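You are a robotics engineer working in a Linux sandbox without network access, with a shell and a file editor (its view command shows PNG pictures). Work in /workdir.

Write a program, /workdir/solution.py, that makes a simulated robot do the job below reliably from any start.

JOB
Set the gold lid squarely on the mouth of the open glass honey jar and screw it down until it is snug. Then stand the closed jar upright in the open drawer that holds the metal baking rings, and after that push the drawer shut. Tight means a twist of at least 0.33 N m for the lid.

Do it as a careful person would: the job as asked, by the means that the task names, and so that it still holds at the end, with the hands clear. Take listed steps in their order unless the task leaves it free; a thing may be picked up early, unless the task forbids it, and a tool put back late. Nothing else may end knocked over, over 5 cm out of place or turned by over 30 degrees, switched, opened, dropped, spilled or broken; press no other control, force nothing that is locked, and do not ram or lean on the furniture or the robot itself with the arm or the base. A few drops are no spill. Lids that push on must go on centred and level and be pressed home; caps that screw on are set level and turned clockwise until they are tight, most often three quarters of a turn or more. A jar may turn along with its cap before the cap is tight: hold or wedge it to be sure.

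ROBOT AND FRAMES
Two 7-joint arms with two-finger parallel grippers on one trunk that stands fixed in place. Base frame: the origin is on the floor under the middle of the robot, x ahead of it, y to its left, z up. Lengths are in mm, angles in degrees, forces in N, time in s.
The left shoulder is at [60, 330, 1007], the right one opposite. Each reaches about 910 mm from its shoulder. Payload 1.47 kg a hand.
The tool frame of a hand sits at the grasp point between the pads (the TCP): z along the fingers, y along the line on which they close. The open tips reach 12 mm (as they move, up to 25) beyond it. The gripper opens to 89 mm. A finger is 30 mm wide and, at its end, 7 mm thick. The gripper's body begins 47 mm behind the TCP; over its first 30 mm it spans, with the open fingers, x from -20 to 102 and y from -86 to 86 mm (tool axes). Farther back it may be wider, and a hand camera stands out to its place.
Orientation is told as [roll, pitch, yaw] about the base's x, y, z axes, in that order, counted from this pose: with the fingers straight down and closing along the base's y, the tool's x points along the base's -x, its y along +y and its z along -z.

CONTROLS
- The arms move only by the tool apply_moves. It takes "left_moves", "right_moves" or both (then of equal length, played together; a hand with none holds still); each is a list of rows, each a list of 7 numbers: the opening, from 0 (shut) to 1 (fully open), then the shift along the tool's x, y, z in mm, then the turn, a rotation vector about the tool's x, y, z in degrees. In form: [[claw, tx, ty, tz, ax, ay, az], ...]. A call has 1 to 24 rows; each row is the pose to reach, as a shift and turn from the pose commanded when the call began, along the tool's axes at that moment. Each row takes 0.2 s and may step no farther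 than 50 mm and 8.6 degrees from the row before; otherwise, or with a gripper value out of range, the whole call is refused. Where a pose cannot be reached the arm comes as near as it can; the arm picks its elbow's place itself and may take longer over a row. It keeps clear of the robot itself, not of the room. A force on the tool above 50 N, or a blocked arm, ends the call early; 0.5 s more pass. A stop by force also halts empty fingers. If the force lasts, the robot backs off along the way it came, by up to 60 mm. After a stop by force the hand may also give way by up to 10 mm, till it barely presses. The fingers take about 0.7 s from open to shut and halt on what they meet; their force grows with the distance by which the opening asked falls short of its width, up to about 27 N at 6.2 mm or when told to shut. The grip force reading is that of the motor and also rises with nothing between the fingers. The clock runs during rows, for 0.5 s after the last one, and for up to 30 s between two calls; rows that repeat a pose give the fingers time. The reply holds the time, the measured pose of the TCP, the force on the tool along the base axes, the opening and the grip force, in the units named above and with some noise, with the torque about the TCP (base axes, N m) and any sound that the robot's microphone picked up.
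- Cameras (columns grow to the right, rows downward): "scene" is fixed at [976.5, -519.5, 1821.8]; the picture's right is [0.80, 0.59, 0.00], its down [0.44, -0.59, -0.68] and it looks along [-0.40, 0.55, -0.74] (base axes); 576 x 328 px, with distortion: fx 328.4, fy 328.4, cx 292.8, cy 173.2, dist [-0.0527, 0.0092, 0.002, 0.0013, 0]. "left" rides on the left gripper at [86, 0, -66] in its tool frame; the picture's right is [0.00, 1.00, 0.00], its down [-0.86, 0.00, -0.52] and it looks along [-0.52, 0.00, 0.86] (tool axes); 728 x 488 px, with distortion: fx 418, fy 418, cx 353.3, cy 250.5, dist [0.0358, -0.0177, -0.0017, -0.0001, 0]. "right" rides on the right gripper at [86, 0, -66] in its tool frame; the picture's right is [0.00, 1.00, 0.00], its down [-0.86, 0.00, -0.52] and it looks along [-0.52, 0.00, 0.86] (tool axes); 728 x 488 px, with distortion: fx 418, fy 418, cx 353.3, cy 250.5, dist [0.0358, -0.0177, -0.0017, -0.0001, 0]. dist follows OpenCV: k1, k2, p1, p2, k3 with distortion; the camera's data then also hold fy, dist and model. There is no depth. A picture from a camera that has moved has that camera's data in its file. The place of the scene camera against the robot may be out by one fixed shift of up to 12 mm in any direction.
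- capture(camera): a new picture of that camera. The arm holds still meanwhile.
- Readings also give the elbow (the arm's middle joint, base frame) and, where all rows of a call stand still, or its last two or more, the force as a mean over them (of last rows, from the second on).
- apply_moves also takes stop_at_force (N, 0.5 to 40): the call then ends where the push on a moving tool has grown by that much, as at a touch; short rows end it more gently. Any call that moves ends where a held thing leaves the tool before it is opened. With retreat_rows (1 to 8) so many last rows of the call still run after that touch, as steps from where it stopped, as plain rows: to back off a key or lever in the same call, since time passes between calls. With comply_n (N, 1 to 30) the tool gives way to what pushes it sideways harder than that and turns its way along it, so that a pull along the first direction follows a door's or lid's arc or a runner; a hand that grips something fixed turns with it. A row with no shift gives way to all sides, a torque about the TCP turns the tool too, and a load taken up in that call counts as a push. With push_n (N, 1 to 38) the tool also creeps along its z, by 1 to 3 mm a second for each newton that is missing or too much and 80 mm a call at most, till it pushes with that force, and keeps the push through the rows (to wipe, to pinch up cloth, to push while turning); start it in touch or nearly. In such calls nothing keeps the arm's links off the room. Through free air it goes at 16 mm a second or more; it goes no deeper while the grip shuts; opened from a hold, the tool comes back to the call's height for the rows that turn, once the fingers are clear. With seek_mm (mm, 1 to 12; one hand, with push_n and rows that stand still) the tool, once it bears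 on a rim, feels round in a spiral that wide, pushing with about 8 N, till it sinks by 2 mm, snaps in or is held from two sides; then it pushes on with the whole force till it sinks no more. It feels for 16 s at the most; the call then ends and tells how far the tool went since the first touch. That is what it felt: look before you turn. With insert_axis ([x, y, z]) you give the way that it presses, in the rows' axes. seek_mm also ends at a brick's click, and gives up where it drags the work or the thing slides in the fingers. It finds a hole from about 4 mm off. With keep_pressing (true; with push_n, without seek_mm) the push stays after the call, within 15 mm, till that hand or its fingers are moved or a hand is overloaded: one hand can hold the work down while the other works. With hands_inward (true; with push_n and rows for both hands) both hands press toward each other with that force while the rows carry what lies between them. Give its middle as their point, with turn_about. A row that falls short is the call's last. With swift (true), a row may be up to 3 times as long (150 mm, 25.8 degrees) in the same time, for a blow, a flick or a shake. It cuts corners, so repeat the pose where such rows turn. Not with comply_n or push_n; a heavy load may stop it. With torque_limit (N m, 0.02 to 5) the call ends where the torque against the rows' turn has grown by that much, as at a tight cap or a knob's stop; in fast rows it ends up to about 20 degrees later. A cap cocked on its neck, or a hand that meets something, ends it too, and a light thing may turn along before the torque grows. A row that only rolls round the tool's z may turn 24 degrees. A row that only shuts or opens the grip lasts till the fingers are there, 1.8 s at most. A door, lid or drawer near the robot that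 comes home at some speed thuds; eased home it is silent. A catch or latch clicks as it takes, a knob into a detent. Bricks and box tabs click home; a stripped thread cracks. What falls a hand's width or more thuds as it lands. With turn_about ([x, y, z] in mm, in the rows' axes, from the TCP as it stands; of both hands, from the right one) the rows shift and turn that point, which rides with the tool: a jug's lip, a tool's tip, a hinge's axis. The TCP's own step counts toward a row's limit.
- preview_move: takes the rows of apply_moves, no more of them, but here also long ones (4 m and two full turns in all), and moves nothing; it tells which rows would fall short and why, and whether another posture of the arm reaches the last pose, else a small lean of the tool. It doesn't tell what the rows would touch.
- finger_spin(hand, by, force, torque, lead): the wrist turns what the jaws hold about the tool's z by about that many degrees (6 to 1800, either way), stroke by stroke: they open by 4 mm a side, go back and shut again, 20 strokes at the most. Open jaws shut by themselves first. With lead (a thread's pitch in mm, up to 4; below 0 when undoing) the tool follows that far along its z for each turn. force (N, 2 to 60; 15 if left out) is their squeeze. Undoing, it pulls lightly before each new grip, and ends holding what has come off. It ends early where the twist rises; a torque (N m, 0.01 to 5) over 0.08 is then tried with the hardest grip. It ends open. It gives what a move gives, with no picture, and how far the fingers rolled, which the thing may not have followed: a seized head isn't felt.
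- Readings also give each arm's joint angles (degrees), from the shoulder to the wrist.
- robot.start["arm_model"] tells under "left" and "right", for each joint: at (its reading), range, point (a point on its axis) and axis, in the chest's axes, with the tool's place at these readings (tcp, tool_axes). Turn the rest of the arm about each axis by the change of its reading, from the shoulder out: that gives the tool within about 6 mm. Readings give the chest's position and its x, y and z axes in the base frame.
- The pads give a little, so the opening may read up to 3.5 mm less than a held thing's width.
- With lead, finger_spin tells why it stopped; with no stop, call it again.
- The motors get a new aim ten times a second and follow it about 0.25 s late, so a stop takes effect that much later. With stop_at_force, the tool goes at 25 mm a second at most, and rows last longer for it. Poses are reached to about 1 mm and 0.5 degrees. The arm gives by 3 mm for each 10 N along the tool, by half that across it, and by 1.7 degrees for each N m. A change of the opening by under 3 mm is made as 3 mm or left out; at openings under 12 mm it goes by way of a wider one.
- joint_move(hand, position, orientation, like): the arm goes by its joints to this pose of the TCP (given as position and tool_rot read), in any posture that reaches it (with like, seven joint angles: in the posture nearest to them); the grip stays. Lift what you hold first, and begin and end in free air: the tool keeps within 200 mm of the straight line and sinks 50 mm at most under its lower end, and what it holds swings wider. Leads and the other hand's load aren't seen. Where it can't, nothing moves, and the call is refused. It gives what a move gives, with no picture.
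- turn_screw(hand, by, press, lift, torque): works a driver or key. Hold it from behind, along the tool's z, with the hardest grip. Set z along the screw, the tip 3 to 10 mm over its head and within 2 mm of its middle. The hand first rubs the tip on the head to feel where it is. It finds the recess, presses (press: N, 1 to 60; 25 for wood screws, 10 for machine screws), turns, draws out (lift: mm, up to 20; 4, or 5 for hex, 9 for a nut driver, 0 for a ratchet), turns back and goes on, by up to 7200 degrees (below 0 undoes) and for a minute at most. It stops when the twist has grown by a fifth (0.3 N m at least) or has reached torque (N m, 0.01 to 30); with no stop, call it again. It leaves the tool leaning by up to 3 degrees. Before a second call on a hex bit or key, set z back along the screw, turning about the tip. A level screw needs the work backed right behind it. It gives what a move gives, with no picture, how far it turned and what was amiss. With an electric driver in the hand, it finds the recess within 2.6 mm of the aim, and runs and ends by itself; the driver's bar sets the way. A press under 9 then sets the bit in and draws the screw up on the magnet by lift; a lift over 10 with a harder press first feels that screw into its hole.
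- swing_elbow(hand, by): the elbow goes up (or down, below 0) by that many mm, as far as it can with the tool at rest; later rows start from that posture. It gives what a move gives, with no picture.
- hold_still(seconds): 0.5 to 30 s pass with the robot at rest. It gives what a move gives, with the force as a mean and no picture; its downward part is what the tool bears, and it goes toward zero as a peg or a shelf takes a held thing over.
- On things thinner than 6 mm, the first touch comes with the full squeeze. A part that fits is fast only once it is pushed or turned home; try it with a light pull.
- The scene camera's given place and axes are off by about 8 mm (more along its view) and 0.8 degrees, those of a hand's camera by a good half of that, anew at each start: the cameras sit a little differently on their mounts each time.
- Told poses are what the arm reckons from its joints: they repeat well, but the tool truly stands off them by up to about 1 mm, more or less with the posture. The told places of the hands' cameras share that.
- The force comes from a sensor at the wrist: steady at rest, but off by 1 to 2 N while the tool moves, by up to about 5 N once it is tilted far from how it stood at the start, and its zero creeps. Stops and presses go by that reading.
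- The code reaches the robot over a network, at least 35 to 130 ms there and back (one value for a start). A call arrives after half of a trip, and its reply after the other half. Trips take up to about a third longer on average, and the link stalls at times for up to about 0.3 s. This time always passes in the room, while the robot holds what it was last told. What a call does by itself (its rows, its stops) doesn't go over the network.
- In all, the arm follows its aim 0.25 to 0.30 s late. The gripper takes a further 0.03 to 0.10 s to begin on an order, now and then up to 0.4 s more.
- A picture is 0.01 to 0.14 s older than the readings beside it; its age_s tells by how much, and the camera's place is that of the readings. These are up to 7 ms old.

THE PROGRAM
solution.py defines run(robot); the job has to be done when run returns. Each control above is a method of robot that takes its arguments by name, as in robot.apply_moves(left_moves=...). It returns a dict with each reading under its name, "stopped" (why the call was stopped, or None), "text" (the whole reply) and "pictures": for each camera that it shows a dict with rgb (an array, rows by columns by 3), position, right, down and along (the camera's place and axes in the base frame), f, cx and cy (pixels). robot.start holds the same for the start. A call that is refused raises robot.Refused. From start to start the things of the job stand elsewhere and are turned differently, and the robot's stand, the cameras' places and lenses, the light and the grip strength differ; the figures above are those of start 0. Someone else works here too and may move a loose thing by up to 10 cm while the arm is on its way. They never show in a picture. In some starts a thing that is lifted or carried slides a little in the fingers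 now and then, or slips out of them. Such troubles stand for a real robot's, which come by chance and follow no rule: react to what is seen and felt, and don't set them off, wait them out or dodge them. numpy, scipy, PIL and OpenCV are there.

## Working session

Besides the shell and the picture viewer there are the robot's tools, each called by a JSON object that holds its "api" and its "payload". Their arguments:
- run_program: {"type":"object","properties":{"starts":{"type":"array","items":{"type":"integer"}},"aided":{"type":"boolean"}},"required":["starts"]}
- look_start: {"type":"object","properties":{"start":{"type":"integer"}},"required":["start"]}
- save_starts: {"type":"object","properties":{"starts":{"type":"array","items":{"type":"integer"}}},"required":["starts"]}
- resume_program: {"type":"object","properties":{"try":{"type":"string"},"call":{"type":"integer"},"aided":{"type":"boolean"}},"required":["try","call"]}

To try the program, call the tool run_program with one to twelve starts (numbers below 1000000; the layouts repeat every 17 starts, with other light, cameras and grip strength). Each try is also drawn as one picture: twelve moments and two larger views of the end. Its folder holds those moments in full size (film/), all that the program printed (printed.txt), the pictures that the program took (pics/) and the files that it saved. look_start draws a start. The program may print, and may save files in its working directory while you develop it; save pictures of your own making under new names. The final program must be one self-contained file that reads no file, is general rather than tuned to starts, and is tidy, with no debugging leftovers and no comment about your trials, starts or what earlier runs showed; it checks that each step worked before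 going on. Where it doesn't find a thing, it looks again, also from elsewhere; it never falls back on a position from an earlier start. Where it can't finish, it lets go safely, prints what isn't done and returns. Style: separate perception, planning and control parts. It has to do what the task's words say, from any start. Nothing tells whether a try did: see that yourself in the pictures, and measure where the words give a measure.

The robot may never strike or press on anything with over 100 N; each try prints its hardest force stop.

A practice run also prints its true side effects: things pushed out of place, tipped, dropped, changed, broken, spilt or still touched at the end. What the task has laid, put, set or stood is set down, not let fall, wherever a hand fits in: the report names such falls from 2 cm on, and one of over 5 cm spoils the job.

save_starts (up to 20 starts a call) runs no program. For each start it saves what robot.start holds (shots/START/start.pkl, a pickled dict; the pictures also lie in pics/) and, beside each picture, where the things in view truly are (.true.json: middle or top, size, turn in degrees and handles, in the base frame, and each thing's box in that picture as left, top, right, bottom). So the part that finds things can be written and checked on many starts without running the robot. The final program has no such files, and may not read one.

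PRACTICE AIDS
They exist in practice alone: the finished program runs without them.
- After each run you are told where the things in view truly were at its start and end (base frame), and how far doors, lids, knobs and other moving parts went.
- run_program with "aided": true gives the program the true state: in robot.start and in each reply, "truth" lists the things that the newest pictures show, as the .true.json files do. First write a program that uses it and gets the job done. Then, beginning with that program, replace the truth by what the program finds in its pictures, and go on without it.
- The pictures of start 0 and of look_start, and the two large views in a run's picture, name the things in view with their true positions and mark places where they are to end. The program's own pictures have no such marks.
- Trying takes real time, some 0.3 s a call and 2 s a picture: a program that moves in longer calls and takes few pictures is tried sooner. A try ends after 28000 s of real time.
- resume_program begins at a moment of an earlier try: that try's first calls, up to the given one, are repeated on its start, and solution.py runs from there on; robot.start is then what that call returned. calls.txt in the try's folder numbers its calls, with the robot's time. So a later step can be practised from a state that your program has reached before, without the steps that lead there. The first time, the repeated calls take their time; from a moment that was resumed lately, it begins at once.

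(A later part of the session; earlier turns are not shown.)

```bash
cd /workdir; ls; wc -l src/*.py; cat solution.py; cat devrun.py; cat dev.py
```

```text
__pycache__
camlib.py
dev.py
devrun.py
dv.py
kin.py
lib0.py
lib1.py
mont.py
ortho.py
pics
runs
shots
solution.py
src
start0
summ.py
t_ba.py
t_ba2.py
t_c.py
t_c2.py
t_d.py
t_d2.py
t_d3.py
t_e.py
t_f.py
t_f2.py
t_j.py
t_l.py
t_l2.py
t_l3.py
t_l4.py
t_m.py
t_m2.py
t_m3.py
t_m4.py
t_p.py
t_s.py
t_v.py
w
   71 src/a_head.py
  176 src/b_percept.py
   36 src/c_calib.py
  115 src/d_find.py
   82 src/e_things.py
  340 src/f_plan.py
  422 src/g_control.py
  176 src/h_job.py
 1418 total
import sys
sys.path.insert(0,'/workdir')
def run(robot):
    import devrun
    devrun.main(robot)
"""dev wrapper: logs everything to files in the run folder"""
import sys,pickle,traceback,time,builtins
def main(robot,entry=None,patch=None):
    import dev, numpy as np
    np.set_printoptions(suppress=True,linewidth=200)
    log=open('log.txt','w'); out=[]
    def P(*a):
        s=' '.join(map(str,a)); log.write('## '+s+'\n'); log.flush()
        if s[:1].isupper(): out.append(s)
    dev.print=P
    views=[]; n=[0]
    class R:
        start=robot.start; Refused=robot.Refused
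        def __getattr__(s,name):
            def f(**kw):
                n[0]+=1
                side=kw.get('hand') or kw.get('camera') or ('left' if 'left_moves' in kw else 'right' if 'right_moves' in kw else None)
                try: r=getattr(robot,name)(**kw)
                except robot.Refused as e: n[0]-=1; log.write(f'{name} REFUSED {e} {kw}\n'); raise
                if name=='capture':
                    tr=[(t['name'],t.get('centre'),t.get('tilt'),t.get('yaw')) for t in r.get('truth',[]) if t['name'] in('lid','honey jar')]
                    log.write(f'{n[0]} capture {side} {tr}\n'); R.truth=r.get('truth')
                else:
                    o={k:v for k,v in kw.items() if not k.endswith('moves') and k not in('hand','position','orientation','like')}
                    extra=[x for x in r['text'].split('\n') if not x.startswith(('left_','right_','chest','clock','left joints','right joints'))]
                    st=''
                    for h in ([side] if side else ['left','right']):
                        st+=f" {h[0]} p{r[h+'_position']} r{r[h+'_tool_rot']} F{r[h+'_contact_force']} T{r[h+'_wrist_torque'][2]} g{r[h+'_finger_gap']} q{[round(a) for a in r[h+'_joint angles']]}"
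                    log.write(f"{n[0]} t{r['clock']} {name[:5]}{st} {o or ''} {extra or ''}\n")
                log.flush(); return r
            return f
    if not hasattr(dev,'_orig'): dev._orig=dict(view_of=dev.Hand.view_of,fit=dev.fit_thing,mount=dev.fit_mount,see=dev.Closer.see_lid,turn=dev.Closer.turn,route=dev.plan_route)
    O=dev._orig
    def lk(self,pic):
        v=O['view_of'](self,pic); views.append(dict(n=n[0],side=self.side,position=v.position,axes=v.axes,tint=self.tint,p=self.position,R=self.axes,mount=self.mount,truth=getattr(R,'truth',None))); return v
    dev.Hand.view_of=lk
    def fit(view,kind,foot,*a,**k):
        r=O['fit'](view,kind,foot,*a,**k)
        if kind is not dev.NEAR_LID: P('fit',kind.name,r[0].round(1),'d%.1f'%np.linalg.norm(r[0]-foot),'%.2f'%r[2])
        else: shares.append(round(float(r[2]),2))
        return r
    shares=[]
    dev.fit_thing=fit
    def mount(*a):
        r=O['mount'](*a); P('mount %.2f'%r[1]); return r
    dev.fit_mount=mount
    def see(self,h):
        shares.clear()
        try: r=O['see'](self,h)
        except dev.Trouble: P('see',h,shares); raise
        P('see',h,r[0].round(1),'lean %.1f'%r[1],max(shares)); return r
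    dev.Closer.see_lid=see
    def turn(self,*a,**k):
        r=O['turn'](self,*a,**k); P('turn %.0f %.2f'%(self.turned,self.capper.reading('wrist_torque')[2])); return r
    dev.Closer.turn=turn
    if patch: patch(dev)
    t=time.time()
    try: (entry or dev.run)(R())
    except Exception: out.append(traceback.format_exc()[-900:]); log.write(traceback.format_exc())
    pickle.dump(views,open('views.pkl','wb'))
    print('\n'.join(out)[-1200:], f'[{n[0]} calls, {time.time()-t:.0f} s]')
import glob
_src=''.join(open(f).read() for f in sorted(glob.glob('/workdir/src/*.py')))
exec(compile(_src,'/workdir/w/all.py','exec'))
open('/workdir/w/all.py','w').write(_src)
```

```bash
cd /workdir; cat src/a_head.py src/g_control.py
```

```text
"""Close the honey jar with its lid, stand it in the open drawer and push the drawer shut.

One hand (the holder) grips the jar from the side while the other (the capper) sets the lid on
and screws it down. Lengths are in mm, angles in degrees, forces in N, twists in N m.
"""
from contextlib import contextmanager, suppress
from dataclasses import dataclass, replace
from itertools import product

import cv2
import numpy as np
from scipy.optimize import least_squares
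from scipy.spatial.transform import Rotation

UP = np.array([0.0, 0.0, 1.0])
SIDES = ("left", "right")

# The kitchen's furniture.
WORKTOP = 910.0
WORKTOP_DEPTH = 440.0
DRAWER_FLOOR, DRAWER_RIM, PANEL_TOP = 739.0, 815.0, 852.0
DRAWER_HALF_WIDTH, DRAWER_WALL, PANEL_THICKNESS = 267.0, 14.0, 17.0
SHUT_FRONT = 12.0

# Shapes of the things, as (height, radius) from their foot upward.
LID_PROFILE = ((0.0, 29.45), (12.0, 28.7), (13.6, 27.5))
JAR_PROFILE = ((1.0, 31.0), (5.0, 34.7), (30.0, 34.9), (57.0, 34.7), (65.0, 32.8), (78.0, 28.3),
               (92.5, 27.35), (94.7, 26.85), (96.0, 25.7))
JAR_RADIUS = 35.0

# Heights of the lid's lower edge over the jar's foot, and the rise of its thread in one turn.
LID_ARRIVING, LID_HOVERING, LID_SEATED, LID_TIGHT = 108.0, 102.0, 88.8, 86.0
PITCH = 4.0

# The hand: its camera's mount and the straight edges that a finger shows to that camera.
CAMERA_PLACE = np.array([86.0, 0.0, -65.5])
CAMERA_AXES = np.array([[0.0, -0.856, -0.517], [1.0, 0.0, 0.0], [0.0, -0.517, 0.856]])
FINGER_EDGES = (((-14.3, 0.0, -20.0), (-14.3, 0.0, 6.0)),
                ((-10.0, 0.0, 11.3), (10.0, 0.0, 11.3)),
                ((15.0, 3.5, 11.4), (15.0, 6.0, 11.4)),
                ((16.0, 7.05, 8.0), (16.0, 7.05, 1.0)))


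def unit(v):
    return v / np.linalg.norm(v, axis=-1, keepdims=True)


def ramp(value, low, high):
    return np.clip((value - low) / (high - low), 0.0, 1.0)


def circle(radius, height, count):
    turn = np.linspace(0, 2 * np.pi, count, endpoint=False)
    return np.column_stack([radius * np.cos(turn), radius * np.sin(turn), np.full(count, height)])


def direction(heading):
    turn = np.radians(heading)
    return np.stack([np.cos(turn), np.sin(turn), np.zeros_like(turn)], -1)


def heading_of(v):
    return np.degrees(np.arctan2(v[..., 1], v[..., 0]))


def wrap(angle):
    return (angle + 180) % 360 - 180


def at_height(point, z):
    return point * [1, 1, 0] + UP * z


# ------------------------------------------------------------------------------------------------
# Control
# ------------------------------------------------------------------------------------------------

FINGERS_DOWN = np.diag([-1.0, 1.0, -1.0])
GUARD_FORCE = 7.0
SNUG_TWIST, LEAST_TWIST = 0.44, 0.38
GREATEST_LEAN = 3.5


class Trouble(Exception):
    """A step did not work. The hands can back out, and the step can be tried again."""


class Refusal(Trouble):
    """The robot refused a call, and nothing moved."""


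class Link:
    """The robot and its newest readings."""

    def __init__(self, robot):
        self.robot, self.reply = robot, robot.start

    def call(self, control, **arguments):
        """Run a control that moves or waits. Tells why it was stopped, if it was."""
        try:
            self.reply = getattr(self.robot, control)(**arguments)
        except self.robot.Refused as refusal:
            raise Refusal(f"{control} was refused: {refusal}") from None
        return self.reply["stopped"]

    def picture(self, camera):
        return self.robot.capture(camera=camera)["pictures"][camera]


class Hand:
    """One arm with its gripper and its camera."""

    def __init__(self, link, side):
        self.link, self.side = link, side
        self.arm = Arm(link.robot.start, side)
        self.opening = 1.0
        self.mount, self.tint = np.zeros(6), None
        self.load, self.way_back = None, []

    def reading(self, name):
        return np.array(self.link.reply[f"{self.side}_{name}"], float)

    @property
    def position(self):
        return self.reading("position")

    @property
    def axes(self):
        turn = Rotation.from_euler("xyz", self.reading("tool_rot"), degrees=True)
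        return turn.as_matrix() @ FINGERS_DOWN

    @property
    def pose(self):
        x, y, z = self.axes.T
        return Pose(self.position, heading_of(y) + 90, np.degrees(np.arctan2(x[2], -z[2])))

    def view_of(self, picture):
        place, axes = camera_pose(self.mount)
        return View(picture, self.position + self.axes @ place, self.axes @ axes, self.tint)

    def look(self):
        return self.view_of(self.link.picture(self.side))

    def play(self, steps, **options):
        """Run rows of shifts and turns. Tells whether they were ended early."""
        rows = [[self.opening, *map(float, step)] for step in steps]
        stopped = self.link.call("apply_moves", **{f"{self.side}_moves": rows}, **options)
        if self.load and self.reading("finger_gap") < self.load.pinch_width - 8:
            name, self.load = self.load.name, None
            raise Trouble(f"the {name} slipped out of the {self.side} hand")
        return bool(stopped)

    def glide(self, pose, pace, force=None):
        """Go straight toward a pose, by pace a row. Tells whether a touch ended the move."""
        here = self.pose
        start, end = self.arm.unwound(here), self.arm.unwound(pose)
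        shift, turn = pose.position - here.position, np.hypot(end - start, pose.tilt - here.tilt)
        count = int(max(np.linalg.norm(shift) / pace, turn / 6)) + 1
        part = np.minimum(np.arange(1, count + 2) / count, 1)
        way = Pose(here.position + part[:, None] * shift, start + part * (end - start),
                   here.tilt + part * (pose.tilt - here.tilt))
        options = {"stop_at_force": float(force)} if force else {}
        for rows in np.array_split(np.arange(len(part)), (len(part) + 23) // 24):
            shifts = (way[rows].position - self.position) @ self.axes
            turns = Rotation.from_matrix(self.axes.T @ way[rows].axes).as_rotvec(degrees=True)
            if self.play(np.hstack([shifts, turns]), **options):
                return True
        return False

    def move(self, pose, guarded=False):
        """Go straight to a pose; a guarded move is slow and ends at a light touch."""
        if self.glide(pose, 18 if self.load or guarded else 35, GUARD_FORCE if guarded else None):
            raise Trouble(f"the {self.side} hand met something on its way")
        if np.linalg.norm(self.position - pose.position) > 6:
            raise Trouble(f"the {self.side} hand fell short of its aim")

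    def swing(self, pose):
        """Go by the joints to a pose in free air, in the elbow-up posture."""
        joints, _ = self.arm.solve(pose[None])
        angles = Rotation.from_matrix(pose.axes @ FINGERS_DOWN).as_euler("xyz", degrees=True)
        if self.link.call("joint_move", hand=self.side, position=pose.position.tolist(),
                          orientation=angles.tolist(), like=joints[0].tolist()):
            raise Trouble(f"the {self.side} arm was stopped on its way")

    def go_above(self, pose):
        """Take the empty hand by way of free air to the gate above a pose."""
        if self.position[2] < TRAVEL_HEIGHT - 10:
            self.glide(self.arm.gate(self.pose), 35)
        for lift in (0, 10, 20, 30):
            with suppress(Refusal):
                return self.swing(self.arm.gate(pose).moved(lift * UP))
        raise Refusal(f"the {self.side} arm finds no way to where it is needed")

    def travel(self, pose):
        self.go_above(pose)
        if np.linalg.norm(self.position - pose.position) > 3:
            self.move(pose)

    def park(self):
        if np.linalg.norm(self.position - self.arm.parked.position) > 10:
            self.travel(self.arm.parked)

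    def set_opening(self, opening):
        self.opening = opening
        self.play(np.zeros((1, 6)))

    def grip(self, name, width):
        self.set_opening(0.0)
        if abs(self.reading("finger_gap") - width) > 4.5:
            raise Trouble(f"the {self.side} hand did not get a proper hold of the {name}")

    def carry(self, *poses, guarded=False):
        """Take the load through these poses, and remember the way."""
        for pose in poses:
            self.move(pose, guarded)
            self.way_back.append(pose)

    def set_down(self, pose):
        """Lower the load until it stands, at about the height that this pose expects."""
        touched = (self.glide(pose.moved(6 * UP), 18, GUARD_FORCE)
                   or self.glide(pose.moved(-8 * UP), 1.2, 3.5))
        if not touched or self.position[2] > pose.position[2] + 16:
            raise Trouble(f"the {self.load.name} did not come to stand where it should")

    def let_go(self, distance=STANDOFF):
        self.load = None
        self.set_opening(1.0)
        self.glide(self.pose.backed(distance), 25)

    def put_back(self):
        """Retrace the way and stand the load where it was taken up."""
        for pose in reversed(self.way_back[1:]):
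            self.move(pose, guarded=True)
        self.set_down(self.way_back[0])

    def back_out(self):
        """Put a load back, let go and draw back."""
        if self.load:
            with reported("While putting back"):
                self.put_back()
        if self.opening < 1 or self.position[2] < TRAVEL_HEIGHT - STANDOFF:
            self.let_go()


@contextmanager
def reported(occasion):
    """Print a trouble instead of passing it on."""
    try:
        yield
    except Trouble as trouble:
        print(f"{occasion}: {trouble}.")


class Scout:
    """Points the hands' cameras at the kitchen, and keeps what they have seen."""

    def __init__(self, link, hands):
        self.link, self.hands = link, hands
        self.arms = {side: hand.arm for side, hand in hands.items()}
        self.counter = self.drawer = None
        self.kinds = (OPEN_JAR, LID)
        self.feet, self.unsure = {}, set()

    @property
    def room(self):
        return Room(self.counter).with_drawer(self.drawer) if self.drawer else Room(self.counter)

    def take_turn(self, side):
        """Give one hand the workplace to itself."""
        self.hands[SIDES[side == "left"]].park()
        return self.hands[side]

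    def aim(self, sides, target, tilts):
        """Point a hand's camera at a target. Gives the hand, or None if none can."""
        side, pose = plan_look({side: self.arms[side] for side in sides}, self.room, target, tilts)
        if pose is not None:
            with suppress(Refusal):
                self.take_turn(side).travel(pose)
                return self.hands[side]
        return None

    def along_counter(self, origin, inward, z):
        """Places along the counter, beginning with the one nearest to the origin."""
        along = self.counter.local(origin)[1] + np.array([0, -200, 200, -400, 400])
        return self.counter.grid([inward], along, z)[0]

    def find_counter(self):
        self.counter = find_counter(map(View, self.link.robot.start["pictures"].values()))
        for side, heading in product(SIDES, (0.0, 45.0, -45.0)):
            if self.counter is None:
                hand = self.take_turn(side)
                hand.travel(replace(hand.arm.parked, heading=heading, tilt=45.0))
                self.counter = find_counter([hand.look()])
        if self.counter is None:
            raise Trouble("the counter is not to be seen")

    def calibrate(self, hand):
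        """Look at the hand's own fingers against the worktop, to learn how its camera sits."""
        best = 0.35
        for target in self.along_counter(hand.arm.shoulder, 260, WORKTOP):
            if best < 0.65 and self.aim([hand.side], target, (50, 60, 70)):
                picture = self.link.picture(hand.side)
                mount, share = fit_mount(picture, hand.reading("finger_gap"))
                if share > best:
                    best, hand.mount, hand.tint = share, mount, worktop_tint(picture)
                    self.note_things(hand.view_of(picture))
        if hand.tint is None:
            raise Trouble(f"the {hand.side} camera does not show its fingers clearly")

    def looks_at_drawer(self):
        """Views down along the counter's front, first of the drawer as it was last seen."""
        targets = [self.drawer.places[self.drawer.room.argmax()]] if self.drawer else []
        for side in ("right", "left"):
            targets.extend(self.along_counter(self.arms[side].shoulder, -95, DRAWER_RIM))
        for target in targets:
            hand = self.aim(SIDES, at_height(target, DRAWER_RIM), (30, 38))
            if hand:
                yield hand.look()

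    def find_drawer(self):
        """Find the open drawer, and with it the counter's edge more exactly. Gives the view."""
        for view in self.looks_at_drawer():
            counter = find_counter([view])
            if counter and abs(counter.heading - self.counter.heading) < 4:
                drawer = find_drawer(view, counter)
                if drawer:
                    self.counter, self.drawer = counter, drawer
                    return view
        raise Trouble("no open drawer with rings is to be seen")

    def survey(self):
        self.find_counter()
        for hand in self.hands.values():
            self.calibrate(hand)
        self.find_drawer()

    def note(self, kind, foot):
        self.feet[kind] = at_height(foot, WORKTOP)
        self.unsure.discard(kind)

    def note_things(self, view):
        for kind in self.kinds:
            foot = spot(view, self.counter, kind)
            if foot is not None:
                self.note(kind, foot)

    def knows(self, kind):
        return kind in self.feet and kind not in self.unsure

    def places_to_look(self, kind):
        if kind in self.feet:
            yield SIDES, self.feet[kind]
        hint = search(View(self.link.picture("scene")), self.counter, kind)
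        if hint is not None:
            yield SIDES, hint
        for place, side in product(self.along_counter(np.array([600, 0, 0]), 180, WORKTOP), SIDES):
            yield [side], place

    def find(self, kind):
        """The foot of a thing on the worktop; it is looked for unless its place is known."""
        places = self.places_to_look(kind)
        while not self.knows(kind):
            sides, place = next(places, (None, None))
            if place is None:
                raise Trouble(f"the {kind.name} is not to be seen on the worktop")
            hand = self.aim(sides, place, (40, 50, 60, 70))
            if hand:
                self.note_things(hand.look())
        return self.feet[kind]

    def look_again(self, hand, kind, foot):
        """Check that a thing has not been moved from this foot. Tells whether it was seen."""
        self.unsure.add(kind)
        self.note_things(hand.look())
        if np.linalg.norm(self.feet[kind] - foot) > 20:
            raise Trouble(f"the {kind.name} has been moved")
        return self.knows(kind)


class Closer:
    """Sets the lid on the jar that the holder grips, and screws it down."""

    def __init__(self, holder, capper, heading, foot):
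        self.holder, self.capper, self.heading = holder, capper, heading
        self.foot, _, share = fit_thing(holder.look(), MOUTH, foot, 4, rise=0.5)
        if share < MOUTH.least_share:
            raise Trouble("the jar's mouth is not to be seen")
        self.axis, self.turned = self.foot, 0.0

    def pinch(self, height, swing=0.0):
        """The capper's pose with the lid at this height over the jar's foot."""
        lid = at_height(self.axis, self.foot[2] + height)
        return pinch_pose(LID, lid, self.heading + swing, 0)

    def see_lid(self, height):
        """How far the lid is from this height over the jar's foot, and how far it leans."""
        view, expected = self.holder.look(), self.foot + height * UP
        fits = [fit_thing(view, NEAR_LID, expected + rise * UP, 6, rise=3, lean=4)
                for rise in (0, -6, 6)]
        foot, lean, share = max(fits, key=lambda fit: fit[2])
        if share < NEAR_LID.least_share:
            raise Trouble("the lid is not to be seen over the jar")
        return foot - expected, np.linalg.norm(lean)

    def check_lid(self, height):
        offset, lean = self.see_lid(height)
        if lean > GREATEST_LEAN or abs(offset[2]) > 1.8:
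            raise Trouble("the lid does not sit squarely on the jar")

    def bring(self):
        """Lift the lid and bring it in from the side, past the holder's camera, over the mouth."""
        aside, above = direction(self.heading + 90), self.pinch(LID_ARRIVING)
        aside *= np.sign((self.capper.position - self.foot) @ aside)
        self.capper.carry(self.capper.pose.backed(), above.moved(110 * aside))
        self.capper.carry(above, guarded=True)

    def centre(self, nudge):
        """Bring the lid by sight to hover over the mouth. Gives the capper's pose for that."""
        for _ in range(5):
            offset, lean = self.see_lid(LID_HOVERING)
            hover = Pose(self.capper.position - offset + nudge, self.heading, 0.0)
            if lean > GREATEST_LEAN or np.linalg.norm((hover.position - self.foot)[:2]) > 4.5:
                raise Trouble("the lid has shifted in the fingers")
            if np.linalg.norm((offset - nudge) / [0.6, 0.6, 4]) < 1:
                break
            self.capper.move(hover)
        return hover

    def seat(self):
        """Lower the lid over the neck until it rests on the thread; try anew where it catches."""
        for nudge in (0, 0, 0.7, -0.7):
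            hover = self.centre(nudge * direction(self.heading))
            seated = hover.moved((LID_SEATED - LID_HOVERING) * UP)
            self.capper.glide(seated.moved(-5 * UP), 1.5, 3)
            if self.capper.position[2] < seated.position[2] + 2.5:
                self.axis = self.capper.position
                self.check_lid(LID_SEATED)
                self.capper.load = None
                return
            self.capper.move(hover)
        raise Trouble("the lid does not go over the jar's neck")

    def regrip(self, swing):
        """Take a new grip on the lid. Gives the wrist's torque reading with nothing held."""
        self.capper.set_opening(0.8)
        self.capper.move(self.pinch(max(LID_SEATED - self.turned / 360 * PITCH, LID_TIGHT), swing))
        idle = self.capper.reading("wrist_torque")[2]
        self.capper.grip(LID.name, LID.pinch_width)
        return idle

    def turn(self, angles, **options):
        """Roll the capper clockwise through these angles. Tells whether a twist ended that."""
        before = self.capper.pose.heading
        stopped = self.capper.play([[0, 0, 0, 0, 0, angle] for angle in angles], **options)
        self.turned += wrap(before - self.capper.pose.heading)
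        return stopped

    def screw_down(self):
        """Turn the lid in strokes, and in small steps once it bites. Gives the twist reached."""
        idle, twists, bites = self.capper.reading("wrist_torque")[2], [], False
        while self.turned < 720 and len(twists) < 16 and max(twists, default=0) < SNUG_TWIST:
            stroke = wrap(self.capper.pose.heading - self.heading) + STROKE / 2
            if stroke < 6:
                idle = self.regrip(STROKE / 2)
            elif not bites:
                angles = np.linspace(0, stroke, int(stroke / 5) + 2)[1:]
                bites = self.turn(angles, push_n=4, torque_limit=0.12)
            else:
                self.turn([3, 3])
                twists.append(self.capper.reading("wrist_torque")[2] - idle)
                bites = max(twists[-3:]) > 0.1
                if twists[-1] > 0.25 and self.turned < 120:
                    raise Trouble("the lid binds before it is down")
        if max(twists, default=0) < LEAST_TWIST:
            raise Trouble("the lid does not get tight")
        self.capper.let_go(45)
        self.check_lid(LID_TIGHT)
        return max(twists)

    def take_off(self):
        """Take a lid that lies or sits wrongly on the jar into the capper's fingers again."""
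        self.capper.let_go(45)
        offset, _ = self.see_lid(LID_SEATED)
        if self.turned == 0:
            self.capper.travel(self.pinch(LID_ARRIVING + 40).moved(offset))
            self.capper.move(self.pinch(LID_SEATED).moved(offset), guarded=True)
            self.capper.grip(LID.name, LID.pinch_width)
        while self.turned != 0 and self.turned > -STROKE / 2:
            self.regrip(-STROKE / 2)
            if self.turn(np.linspace(0, -STROKE, 15)[1:]):
                raise Trouble("the lid does not come undone")
        self.capper.load = LID
        self.capper.move(self.pinch(LID_ARRIVING), guarded=True)
```

```bash
cd /workdir; cat src/h_job.py
```

```text
# ------------------------------------------------------------------------------------------------
# The job
# ------------------------------------------------------------------------------------------------

class Job:
    """The steps of the job. Each raises Trouble where one of its checks fails."""

    def __init__(self, robot):
        self.link = Link(robot)
        self.hands = {side: Hand(self.link, side) for side in SIDES}
        self.scout = Scout(self.link, self.hands)
        self.place_in_drawer = None

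    def reach_for(self, hand, kind, foot, grip):
        """Bring the open fingers round a thing, checking on the way that it still stands there.

        Gives the foot as last seen, and the grip pose that goes with it.
        """
        hand.go_above(grip.backed())
        self.scout.look_again(hand, kind, foot)
        hand.move(grip.backed())
        if not self.scout.look_again(hand, kind, foot):
            raise Trouble(f"the {kind.name} is no longer to be seen where it was")
        seen = self.scout.feet[kind]
        self.scout.unsure.add(kind)
        if np.linalg.norm(seen - foot) > 4:
            hand.move(grip.moved(seen - foot).backed())
        hand.move(grip.moved(seen - foot), guarded=True)
        close, _, share = fit_thing(hand.look(), kind, seen, 5)
        if share < kind.least_share / 2 or np.linalg.norm(close - seen) > 8:
            raise Trouble(f"the {kind.name} is not between the fingers")
        grip = grip.moved(close - foot)
        hand.move(grip)
        return close, grip

    def pick(self, hand, kind, foot, grip):
        _, grip = self.reach_for(hand, kind, foot, grip)
        hand.grip(kind.name, kind.pinch_width)
        hand.load, hand.way_back = kind, [grip]

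    def shift(self, kind, foot, carry):
        """Carry a thing, upright and just above the worktop, to its goal and stand it there."""
        if carry is None:
            raise Trouble(f"no hand can bring the {kind.name} to where it is needed")
        hand = self.scout.take_turn(carry.side)
        self.pick(hand, kind, foot, carry.pick)
        hand.carry(*plan_route(hand.arm, self.scout.room, hand.way_back[0], carry.place))
        hand.set_down(carry.place)
        hand.let_go()
        return hand

    def arrange(self):
        """Get jar and lid to stand where both hands can work on them."""
        scout = self.scout
        jar, lid = scout.find(OPEN_JAR), scout.find(LID)
        capping = plan_capping(scout.arms, scout.room, jar, lid, scout.drawer)
        if capping is None:
            scout.unsure.update(scout.kinds)
            raise Trouble("there is no place where both hands can reach the jar")
        if capping.fetch:
            self.shift(OPEN_JAR, jar, capping.fetch)
            scout.note(OPEN_JAR, capping.foot)
        room = scout.room.with_thing(OPEN_JAR, capping.foot)
        if plan_pinch(scout.arms[capping.capper], room, LID, lid, 0)[0] is None:
            fetch = plan_lid_fetch(scout.arms, room, lid, capping)
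            self.shift(LID, lid, fetch)
            scout.note(LID, fetch.goal)
        return capping

    def hold_jar(self, capping):
        """Grip the jar from the side, so that it cannot turn along with its lid."""
        holder = self.scout.take_turn(capping.holder)
        grip = hold_pose(capping.foot, capping.heading)
        foot, _ = self.reach_for(holder, OPEN_JAR, capping.foot, grip)
        holder.grip(OPEN_JAR.name, 2 * OPEN_JAR.radius)
        self.link.call("hold_still", seconds=0.5)
        return Closer(holder, self.hands[capping.capper], capping.heading, foot)

    def pick_lid(self, closer):
        holder, lid = closer.holder, self.scout.feet[LID]
        centres, radii = holder.arm.balls(holder.reading("joint angles")[None])
        room = self.scout.room.with_thing(OPEN_JAR, closer.foot).with_balls(centres[0], radii)
        grip, _, _ = plan_pinch(closer.capper.arm, room, LID, lid, 0)
        if grip is None:
            raise Trouble("the lid cannot be taken up beside the jar")
        self.pick(closer.capper, LID, lid, grip)

    def close_jar(self):
        closer = self.hold_jar(self.arrange())
        self.pick_lid(closer)
        try:
            closer.bring()
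            closer.seat()
            twist = closer.screw_down()
        except Trouble:
            if closer.capper.load is None:
                with reported("While taking the lid off again"):
                    closer.take_off()
            raise
        closer.holder.let_go()
        self.scout.kinds = (CLOSED_JAR,)
        self.scout.note(CLOSED_JAR, closer.foot)
        print(f"The lid is on, with a twist of {twist:.2f} N m.")

    def stow_jar(self):
        scout, view = self.scout, self.scout.find_drawer()
        if self.place_in_drawer is None or not stands_at(view, self.place_in_drawer):
            jar = scout.find(CLOSED_JAR)
            carry = plan_stowing(scout.arms, scout.room, jar, scout.drawer)
            self.place_in_drawer = carry and carry.goal
            if not stands_at(self.shift(CLOSED_JAR, jar, carry).look(), carry.goal):
                raise Trouble("the jar is not to be seen standing in the drawer")
        print("The jar stands in the drawer.")

    def push_home(self, hand, touch):
        """Push with the shut fingertips, the last part slowly. Tells whether the drawer stopped
        where it is shut."""
        inward = direction(self.scout.counter.heading)
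        home = touch.moved((SHUT_FRONT - self.scout.drawer.front) * inward)
        hand.glide(touch.moved(10 * inward), 2, 38)
        hand.glide(home.moved(-45 * inward), 10, 38)
        for force in (20, 38):
            stopped = hand.glide(home.moved(20 * inward), 1.5, force)
            is_home = stopped and abs((hand.position - home.position) @ inward) < 9
            if is_home:
                break
        hand.glide(hand.pose.moved(-40 * inward), 20)
        return is_home

    def shut_drawer(self):
        scout = self.scout
        side, touch = plan_push(scout.arms, Room(scout.counter), scout.drawer)
        if touch is None:
            raise Trouble("no hand can reach the drawer's front")
        hand, before = scout.take_turn(side), touch.moved(-25 * direction(scout.counter.heading))
        hand.travel(before.backed())
        hand.set_opening(0.0)
        hand.move(before, guarded=True)
        if not self.push_home(hand, touch):
            raise Trouble("the drawer did not come home")
        hand.let_go()
        view = next(scout.looks_at_drawer(), None)
        if view is None or stands_out(view, scout.counter, scout.drawer):
            raise Trouble("the drawer is not to be seen shut")
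        print("The drawer is shut.")

    def back_out(self):
        """Free the hands, the upright one first: it works above the other."""
        for hand in sorted(self.hands.values(), key=lambda hand: hand.pose.tilt):
            with reported("While backing out"):
                hand.back_out()

    def persist(self, step, tries):
        """Try a step until it works, backing out after each failure. Tells whether it worked."""
        for _ in range(tries):
            with reported("Trouble"):
                step()
                return True
            self.back_out()
        return False


def run(robot):
    job = Job(robot)
    steps = (("find the counter and the drawer", job.scout.survey, 2),
             ("screw the lid onto the jar", job.close_jar, 7),
             ("stand the jar in the drawer", job.stow_jar, 6),
             ("push the drawer shut", job.shut_drawer, 2))
    for number, (_, step, tries) in enumerate(steps):
        if not job.persist(step, tries):
            print("Not done: " + "; ".join(name for name, _, _ in steps[number:]) + ".")
            break
    for hand in job.hands.values():
        job.persist(hand.park, 2)
```

```bash
cd /workdir; cat src/b_percept.py src/c_calib.py src/d_find.py src/e_things.py
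```

```text
# ------------------------------------------------------------------------------------------------
# Perception
# ------------------------------------------------------------------------------------------------

class View:
    """A picture together with the place and the lens of the camera that took it."""

    def __init__(self, picture, position=None, axes=None, tint=None):
        tint = worktop_tint(picture) if tint is None else tint
        self.rgb = cv2.GaussianBlur((picture["rgb"] / tint).astype(np.float32), (0, 0), 0.7)
        self.position = np.array(picture["position"], float) if position is None else position
        told = np.column_stack([picture[key] for key in ("right", "down", "along")])
        self.axes = told if axes is None else axes
        self.focal = np.array([picture["f"], picture.get("fy", picture["f"])], float)
        self.centre = np.array([picture["cx"], picture["cy"]], float)
        self.dist = np.array(picture.get("dist", np.zeros(5)), float)
        self.size = np.array(self.rgb.shape[1::-1])

    def project(self, points):
        """Pixels of points; those behind the camera or far aside come out far off the picture."""
        local = (points - self.position) @ self.axes
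        x, y = np.moveaxis(local[..., :2] / np.maximum(local[..., 2:], 1.0), -1, 0)
        k1, k2, p1, p2, k3 = self.dist
        r2 = np.minimum(x * x + y * y, 2.0)
        gain = 1 + r2 * (k1 + r2 * (k2 + r2 * k3))
        near = r2 < 2.0
        u = x * gain + near * (2 * p1 * x * y + p2 * (r2 + 2 * x * x))
        v = y * gain + near * (2 * p2 * x * y + p1 * (r2 + 2 * y * y))
        return np.stack([u, v], -1) * self.focal + self.centre

    def rays(self, pixels):
        plain = (np.reshape(pixels, (-1, 1, 2)) - self.centre) / self.focal
        plain = cv2.undistortPoints(plain, np.eye(3), self.dist)[:, 0]
        return unit(np.column_stack([plain, np.ones(len(plain))]) @ self.axes.T)

    def on_level(self, rays, z):
        """Where rays from the camera meet the level plane at height z."""
        return self.position + rays * (z - self.position[2]) / np.minimum(rays[..., 2:], -0.02)

    def contains(self, pixels, margin=1):
        return np.all((pixels >= margin) & (pixels < self.size - 1 - margin), axis=-1)

    def sample(self, pixels, image=None):
        grid = np.clip(pixels, -5, self.size + 5).astype(np.float32)
        image = self.rgb if image is None else image
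        return cv2.remap(image, grid, None, cv2.INTER_LINEAR, borderMode=cv2.BORDER_REPLICATE)


def whiteness(rgb):
    """1 for the pale worktop, also in shade; 0 for what is dark or strongly coloured."""
    low, high = rgb.min(-1), rgb.max(-1)
    return ramp(low, 70, 105) * ramp(low / (high + 1), 0.5, 0.62)


def goldness(rgb):
    """1 for the lid's metal, whose yellow pales where it is overexposed."""
    r, g, b = np.moveaxis(rgb, -1, 0)
    yellow = (g - b) / (g + 12)
    strong, glaring = ramp(yellow, 0.18, 0.36), ramp(yellow, 0.03, 0.12) * ramp(r, 205, 235)
    return np.maximum(strong, glaring) * ramp(g / (r + 1), 0.56, 0.68)


def redness(rgb):
    r, g, b = np.moveaxis(rgb, -1, 0)
    return ramp((r - np.maximum(g, b)) / (r + 12), 0.25, 0.42)


def tanness(rgb):
    r, g, b = np.moveaxis(rgb, -1, 0)
    return ramp(g / (r + 1), 0.52, 0.65) * ramp((r - b) / (r + 5), 0.1, 0.2)


def worktop_tint(picture):
    """The colour cast of a camera, told from the worktop where it is not overexposed."""
    pixels = np.asarray(picture["rgb"], np.float32)[::4, ::4].reshape(-1, 3)
    pale = pixels[(whiteness(pixels) > 0.9) & (pixels.max(1) > 150) & (pixels.max(1) < 248)]
    return np.median(pale / pale[:, :1], 0) if len(pale) > 300 else np.array([1.0, 0.92, 0.82])


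def across(values, inside, outside):
    """Weighted means of the samples just inside and just outside each place on outward tracks."""
    window = np.r_[np.full(6, inside), np.zeros(3), np.full(6, outside)][None] / 6
    return cv2.filter2D(values.astype(np.float32), -1, window, borderType=cv2.BORDER_REPLICATE)


def end_of(membership):
    """An edge detector for outward tracks: it responds where a region of one colour ends."""
    def detector(colours, slope):
        member = membership(colours)
        drop = across(member, 1, -1)
        return slope * drop * (drop > 0.3) * (across(member, 0, 1) < 0.35)
    return detector


def end_of_glass(colours, slope):
    """Responds to the outermost sharp edge that has the worktop behind it."""
    darkens = np.gradient(colours.sum(-1), axis=1) > 0
    sharp = (slope > 5) & darkens & (across(whiteness(colours), 0, 1) > 0.7)
    place = np.arange(sharp.shape[1])
    outermost = (sharp * place).max(1, keepdims=True)
    return slope * sharp * (place > outermost - 6)


def end_of_metal(colours, slope):
    """Seen from close by, the lid's rim glares: before the worktop only its thin edge shows."""
    before_worktop = whiteness(colours[:, -6:]).mean(1, keepdims=True) > 0.7
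    return np.where(before_worktop, end_of_glass(colours, slope), end_of(goldness)(colours, slope))


def end_of_shine(colours, slope):
    """Responds where something bright ends before a darker ground."""
    drop = across(np.log(colours[..., 1] + 20), 1, -1)
    return slope * drop * (drop > 0.15)


def find_edges(view, pixels, normals, reach, detector):
    """Search along each outward normal. Gives the offsets of the edges and which were found."""
    steps = np.arange(-reach - 4, reach + 4.1, 0.5)
    tracks = pixels[:, None] + normals[:, None] * steps[:, None]
    colours = view.sample(tracks)
    slope = np.linalg.norm(np.gradient(colours, axis=1), axis=-1)
    strength = detector(colours, slope) * view.contains(tracks, 3)
    best = strength[:, 8:-8].argmax(1) + 8
    rows = np.arange(len(pixels))[:, None]
    around = best[:, None] + np.arange(-3, 4)
    peak = slope[rows, around]
    weights = np.maximum(peak - 0.5 * peak.max(1, keepdims=True), 1e-6)
    return (weights * steps[around]).sum(1) / weights.sum(1), strength[rows[:, 0], best] > 1.5


def fit_outline(view, outline, guess, spread, reaches, detector):
    """Fit a model to the edges in a picture, searching less far in each round.

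    outline(params) gives a function from params to the pixels of the model's outline, and the
    outward normals there. Returns the params and the share of the outline that edges confirm.
    """
    guess = params = np.array(guess, float)
    for reach in reaches:
        pixels_of, normals = outline(params)
        pixels = pixels_of(params)
        offsets, found = find_edges(view, pixels, normals, reach, detector)
        if found.sum() < 8:
            return params, 0.0
        edges = pixels + normals * offsets[:, None]

        def misses(p):
            return ((pixels_of(p) - edges) * normals).sum(1)

        def residuals(p):
            miss = misses(p)[found] / (0.2 * reach)
            return np.r_[np.sign(miss) * np.sqrt(np.log1p(miss ** 2)), 0.5 * (p - guess) / spread]

        params = least_squares(residuals, params, method="lm", max_nfev=200).x
    return params, np.mean(found & (np.abs(misses(params)) < 0.5 * reaches[-1]))


def round_outline(view, profile):
    """Outline model of an upright round thing; params are its foot and its lean about x and y."""
    shape = np.concatenate([circle(radius, height, 120) for height, radius in profile])
    tangents = np.cross(UP, unit(shape * [1, 1, 0]))

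    def pixels(points, p):
        lean = Rotation.from_rotvec([p[3], p[4], 0], degrees=True)
        return view.project(lean.apply(points) + p[:3])

    def outline(params):
        flat = pixels(shape, params)
        hull = cv2.convexHull(flat.astype(np.float32), returnPoints=False)[:, 0]
        along = unit(pixels(shape[hull] + 0.1 * tangents[hull], params) - flat[hull] + 1e-9)
        normals = along[:, ::-1] * [1, -1]
        normals *= np.sign(((flat[hull] - flat[hull].mean(0)) * normals).sum(1))[:, None]
        return (lambda p: pixels(shape[hull], p)), normals

    return outline


def camera_pose(mount):
    """Place and axes of a hand's camera in the tool frame, given its shift and turn on the mount."""
    turn = Rotation.from_rotvec(mount[3:], degrees=True).as_matrix()
    return CAMERA_PLACE + CAMERA_AXES @ mount[:3], CAMERA_AXES @ turn


def fit_mount(picture, gap):
    """Tell from the open fingers how the camera sits. Gives the mount and the share confirmed."""
    view = View(picture, *camera_pose(np.zeros(6)))
    finger = np.concatenate([np.linspace(a, b, 8) for a, b in FINGER_EDGES]) + [0, gap / 2, 0]
    points = np.stack([finger, finger * [1, -1, 1]])
    flat = view.project(points).reshape(2, -1, 8, 2)
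    normals = np.repeat(unit(flat[:, :, -1] - flat[:, :, 0])[..., ::-1] * [1, -1], 8, axis=1)
    flat = flat.reshape(2, -1, 2)
    normals *= np.sign(((flat - flat.mean(1, keepdims=True)) * normals).sum(-1, keepdims=True))
    points, normals = points.reshape(-1, 3), normals.reshape(-1, 2)

    ground = np.percentile(view.rgb.max(-1), 70)

    def darkness(rgb):
        return 1 - ramp(rgb.max(-1) / ground, 0.6, 0.78)

    shifts = np.array(list(product(np.arange(-12, 12.1), np.arange(-12, 12.1), range(-18, 19, 2))))
    pixels = view.project(points - (shifts @ CAMERA_AXES.T)[:, None])
    dark = cv2.GaussianBlur(darkness(view.rgb), (0, 0), 1.5)
    contrast = view.sample(pixels - 3 * normals, dark) - view.sample(pixels + 3 * normals, dark)
    shift = shifts[contrast.mean(1).argmax()]

    def pixels_of(mount):
        view.position, view.axes = camera_pose(mount)
        return view.project(points)

    return fit_outline(view, lambda _: (pixels_of, normals), np.r_[shift, 0, 0, 0],
                       np.array([8, 8, 8, 0.15, 0.15, 0.3]), (6, 3, 2), end_of(darkness))


@dataclass
class Counter:
    """The frame of the counter: inward from the front edge of its pale top, along it, and up."""
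    heading: float
    distance: float

    @property
    def axes(self):
        return np.column_stack([direction(self.heading), direction(self.heading + 90), UP])

    def local(self, points):
        return points @ self.axes - [self.distance, 0, 0]

    def world(self, points):
        return (np.asarray(points) + [self.distance, 0, 0]) @ self.axes.T

    def grid(self, inward, along, z):
        return self.world(np.stack(np.meshgrid(inward, along, [z], indexing="ij"), -1)[:, :, 0])


def edge_points(view):
    """Points where the pale worktop ends at wood, each with the way into the worktop."""
    white = whiteness(view.rgb)
    grey = np.clip(view.rgb.min(-1), 0, 255).astype(np.uint8)
    pixels = np.argwhere(cv2.Canny(grey, 60, 150, L2gradient=True))[:, ::-1].astype(float)[None]
    if pixels.size == 0:
        return np.zeros((0, 3)), np.zeros((0, 3))
    smooth = cv2.GaussianBlur(white, (0, 0), 2.5)
    uphill = unit(view.sample(pixels, np.dstack(np.gradient(smooth)[::-1])) + 1e-9)
    wood = np.max([redness(view.sample(pixels - step * uphill)) for step in (2, 4, 7)], 0)[0]
    points = view.on_level(view.rays(pixels), WORKTOP)
    tangents = view.on_level(view.rays(pixels + uphill[..., ::-1] * [1, -1]), WORKTOP) - points
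    inward = unit(np.cross(tangents, UP) + 1e-9)
    inward *= np.sign(((view.on_level(view.rays(pixels + uphill), WORKTOP) - points) * inward).sum(1))[:, None]
    behind = view.project(points + inward * np.array([15, 40, 90, 150, 220, 290])[:, None, None])
    pale = ((view.sample(behind, white) > 0.5) | ~view.contains(behind)).mean(0)
    keep = (wood > 0.5) & (pale > 0.8) & (np.linalg.norm(points[:, :2], axis=1) < 1150)
    return points[keep], inward[keep]


def find_counter(views):
    """Fit the worktop's front edge as the longest line that faces the robot, or give None."""
    points, inward = map(np.concatenate, zip(*map(edge_points, views)))
    best, inliers = 150, None
    for heading in range(-90, 91):
        facing = points[inward @ direction(heading) > 0.93]
        depth, along = (facing @ Counter(heading, 0).axes).T[:2]
        for distance in range(200, 900, 10):
            near = np.abs(depth - distance) < 15
            if near.sum() * 10 > best and len(np.unique(along[near] // 10)) * 10 > best:
                best, inliers = len(np.unique(along[near] // 10)) * 10, facing[near]
    if inliers is None:
        return None
    dx, dy, x, y = cv2.fitLine(inliers[:, :2].astype(np.float32), cv2.DIST_WELSCH, 2, 0.01, 0.001)[:, 0]
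    normal = np.array([dy, -dx, 0.0]) * np.sign(dy * x - dx * y)
    return Counter(heading_of(normal), normal @ [x, y, 0])


@dataclass
class Drawer:
    """The open drawer in the counter's frame, with the bare places on its floor."""
    middle: float
    front: float
    places: np.ndarray
    room: np.ndarray


def drawer_wood(view, counter, inward, along):
    """A map of the pale wood of a drawer at the height of its rim, and of what the view covers."""
    pixels = view.project(counter.grid(inward, along, DRAWER_RIM))
    return tanness(view.sample(pixels)), view.contains(pixels)


def stands_out(view, counter, drawer):
    """Whether any of the drawer's pale wood shows before the counter's edge."""
    wood, seen = drawer_wood(view, counter, np.arange(drawer.front - 10, -10, 2.0),
                             drawer.middle + np.arange(-240, 241, 4.0))
    return ((wood * seen).sum(1) > 0.5 * np.maximum(seen.sum(1), 20)).sum() > 3


def find_drawer(view, counter):
    """Find the pulled-out drawer with the rings in a view from above, or give None."""
    along = np.arange(-1300, 1300, 2.0)
    wood, seen = drawer_wood(view, counter, np.arange(-110, -30, 2.0), along)
    half = int(DRAWER_HALF_WIDTH / 2)
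    shown = (2 * wood.mean(0) - 1) * seen.all(0)
    sides = np.convolve(shown, np.r_[-np.ones(15), np.ones(15), np.zeros(2 * half - 30),
                                     np.ones(15), -np.ones(15)] / 30, "same")
    body = np.convolve(shown, np.ones(2 * half), "same") / (2 * half)
    best = (sides * (body > 0.2)).argmax()
    if sides[best] < 0.6 or body[best] <= 0.2:
        return None
    middle = along[best] - 1

    inward = np.arange(-420, -20, 1.0)
    wood, seen = drawer_wood(view, counter, inward, middle + np.arange(-240, 241, 4.0))
    share = (wood * seen).sum(1) / np.maximum(seen.sum(1), 1)
    front = inward[np.convolve(share, np.r_[-np.ones(10), np.ones(10)][::-1], "same").argmax()]

    inward = np.arange(front + DRAWER_WALL, 0, 2.0)
    along = np.arange(DRAWER_WALL - DRAWER_HALF_WIDTH, DRAWER_HALF_WIDTH - DRAWER_WALL, 2.0)
    pixels = view.project(counter.grid(inward, middle + along, DRAWER_FLOOR + 15))
    floor = cv2.GaussianBlur(np.log(view.sample(pixels)[..., 1:].mean(-1) + 15), (0, 0), 1.0)
    across_grain = (np.abs(np.gradient(floor, axis=1)) > 0.035) & (np.abs(along) < along[-1] - 40)
    _, labels, stats, _ = cv2.connectedComponentsWithStats(across_grain.astype(np.uint8))
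    rings = across_grain & (stats[labels, cv2.CC_STAT_AREA] > 12)
    if rings.sum() < 100:
        return None
    bare = np.pad(~rings & view.contains(pixels), 1).astype(np.uint8)
    room = 2 * cv2.distanceTransform(bare, cv2.DIST_L2, 5)[1:-1:5, 1:-1:5]
    places = counter.grid(inward[::5], middle + along[::5], DRAWER_FLOOR)
    free = room > JAR_RADIUS + 10
    return Drawer(middle, front, places[free], room[free])


@dataclass(frozen=True)
class Kind:
    """How a thing looks and where it is pinched; heights count from its foot."""
    name: str
    height: float
    radius: float
    colour: object
    colour_heights: tuple
    profile: tuple
    detector: object
    least_share: float
    pinch_height: float
    pinch_width: float


LID = Kind("lid", 14, 29.7, goldness, (8, 13), LID_PROFILE, end_of(goldness), 0.33, 3, 59)
OPEN_JAR = Kind("jar", 96, 35, redness, (20, 40, 58), JAR_PROFILE, end_of_glass, 0.2, 79, 54)
MOUTH = replace(OPEN_JAR, name="mouth", profile=JAR_PROFILE[-3:])
NEAR_LID = replace(LID, detector=end_of_metal)
CLOSED_JAR = Kind("closed jar", 100, 35, goldness, (94, 99),
                  tuple((h + LID_TIGHT, r) for h, r in LID_PROFILE), end_of(goldness), 0.33, 78, 59)
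STOWED_JAR = replace(CLOSED_JAR, detector=end_of_shine)


def search(view, counter, kind):
    """The place on the worktop that shows the thing's colour with bare worktop round it, or None."""
    places = counter.grid(np.arange(12, WORKTOP_DEPTH, 7), np.arange(-1100, 1100, 7), WORKTOP)
    places = places[view.contains(view.project(places + UP * kind.colour_heights[-1]), 8)
                    & (np.linalg.norm(places[..., :2], axis=-1) < 1100) & (places[..., 0] > 150)]
    if len(places) == 0:
        return None

    def shares(points, image):
        pixels = view.project(points)
        inward = counter.local(view.on_level(unit(points - view.position), WORKTOP))[..., 0]
        valid = view.contains(pixels) & (inward > 12) & (inward < WORKTOP_DEPTH)
        return (view.sample(pixels, image) * valid).mean(1), valid.mean(1)

    core = np.concatenate([circle(r, h, 8) for h in kind.colour_heights for r in (10, 22)])
    middles = places + UP * kind.height / 2
    sight = unit(middles - view.position)
    aside = unit(np.cross(sight, view.axes[:, 1]))
    halo = circle(kind.radius + 0.3 * kind.height + 12, 0, 20)
    halo = halo[:, :1] * aside[:, None] + halo[:, 1:2] * np.cross(sight, aside)[:, None]
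    coloured, _ = shares(places[:, None] + core, kind.colour(view.rgb))
    pale, valid = shares(middles[:, None] + halo, whiteness(view.rgb))
    score = coloured * pale / np.maximum(valid, 0.5)
    best = score.argmax()
    near = (np.linalg.norm(places - places[best], axis=1) < 40) & (score > 0.8 * score[best])
    return places[near].mean(0) if score[best] > 0.15 else None


def fit_thing(view, kind, foot, doubt, rise=0.01, lean=0.01):
    """Fit a thing's outline near a foot known to within doubt.

    Its height and lean may differ by about rise and lean. Gives foot, lean and confirmed share.
    """
    scale = view.focal[0] / np.linalg.norm(foot + UP * kind.profile[-1][0] - view.position)
    reaches = np.geomspace(np.clip(doubt * scale, 5, 50), 2.5, 5).round()
    params, share = fit_outline(view, round_outline(view, kind.profile), np.r_[foot, 0, 0],
                                np.array([doubt, doubt, rise, lean, lean]), reaches, kind.detector)
    return params[:3], params[3:], share


def spot(view, counter, kind):
    """The foot of a thing that stands on the worktop, if its colour and outline agree, or None."""
    rough = search(view, counter, kind)
    if rough is None:
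        return None
    foot, _, share = fit_thing(view, kind, rough, 15)
    return foot if share > kind.least_share and np.linalg.norm(foot - rough) < 28 else None


def stands_at(view, foot):
    """Whether the closed jar stands upright at about this place in the drawer."""
    for doubt in (6, 20):
        seen, _, share = fit_thing(view, STOWED_JAR, foot, doubt, rise=1)
        if share > STOWED_JAR.least_share and np.all(np.abs(seen - foot) < [30, 30, 18]):
            return True
    return False
```

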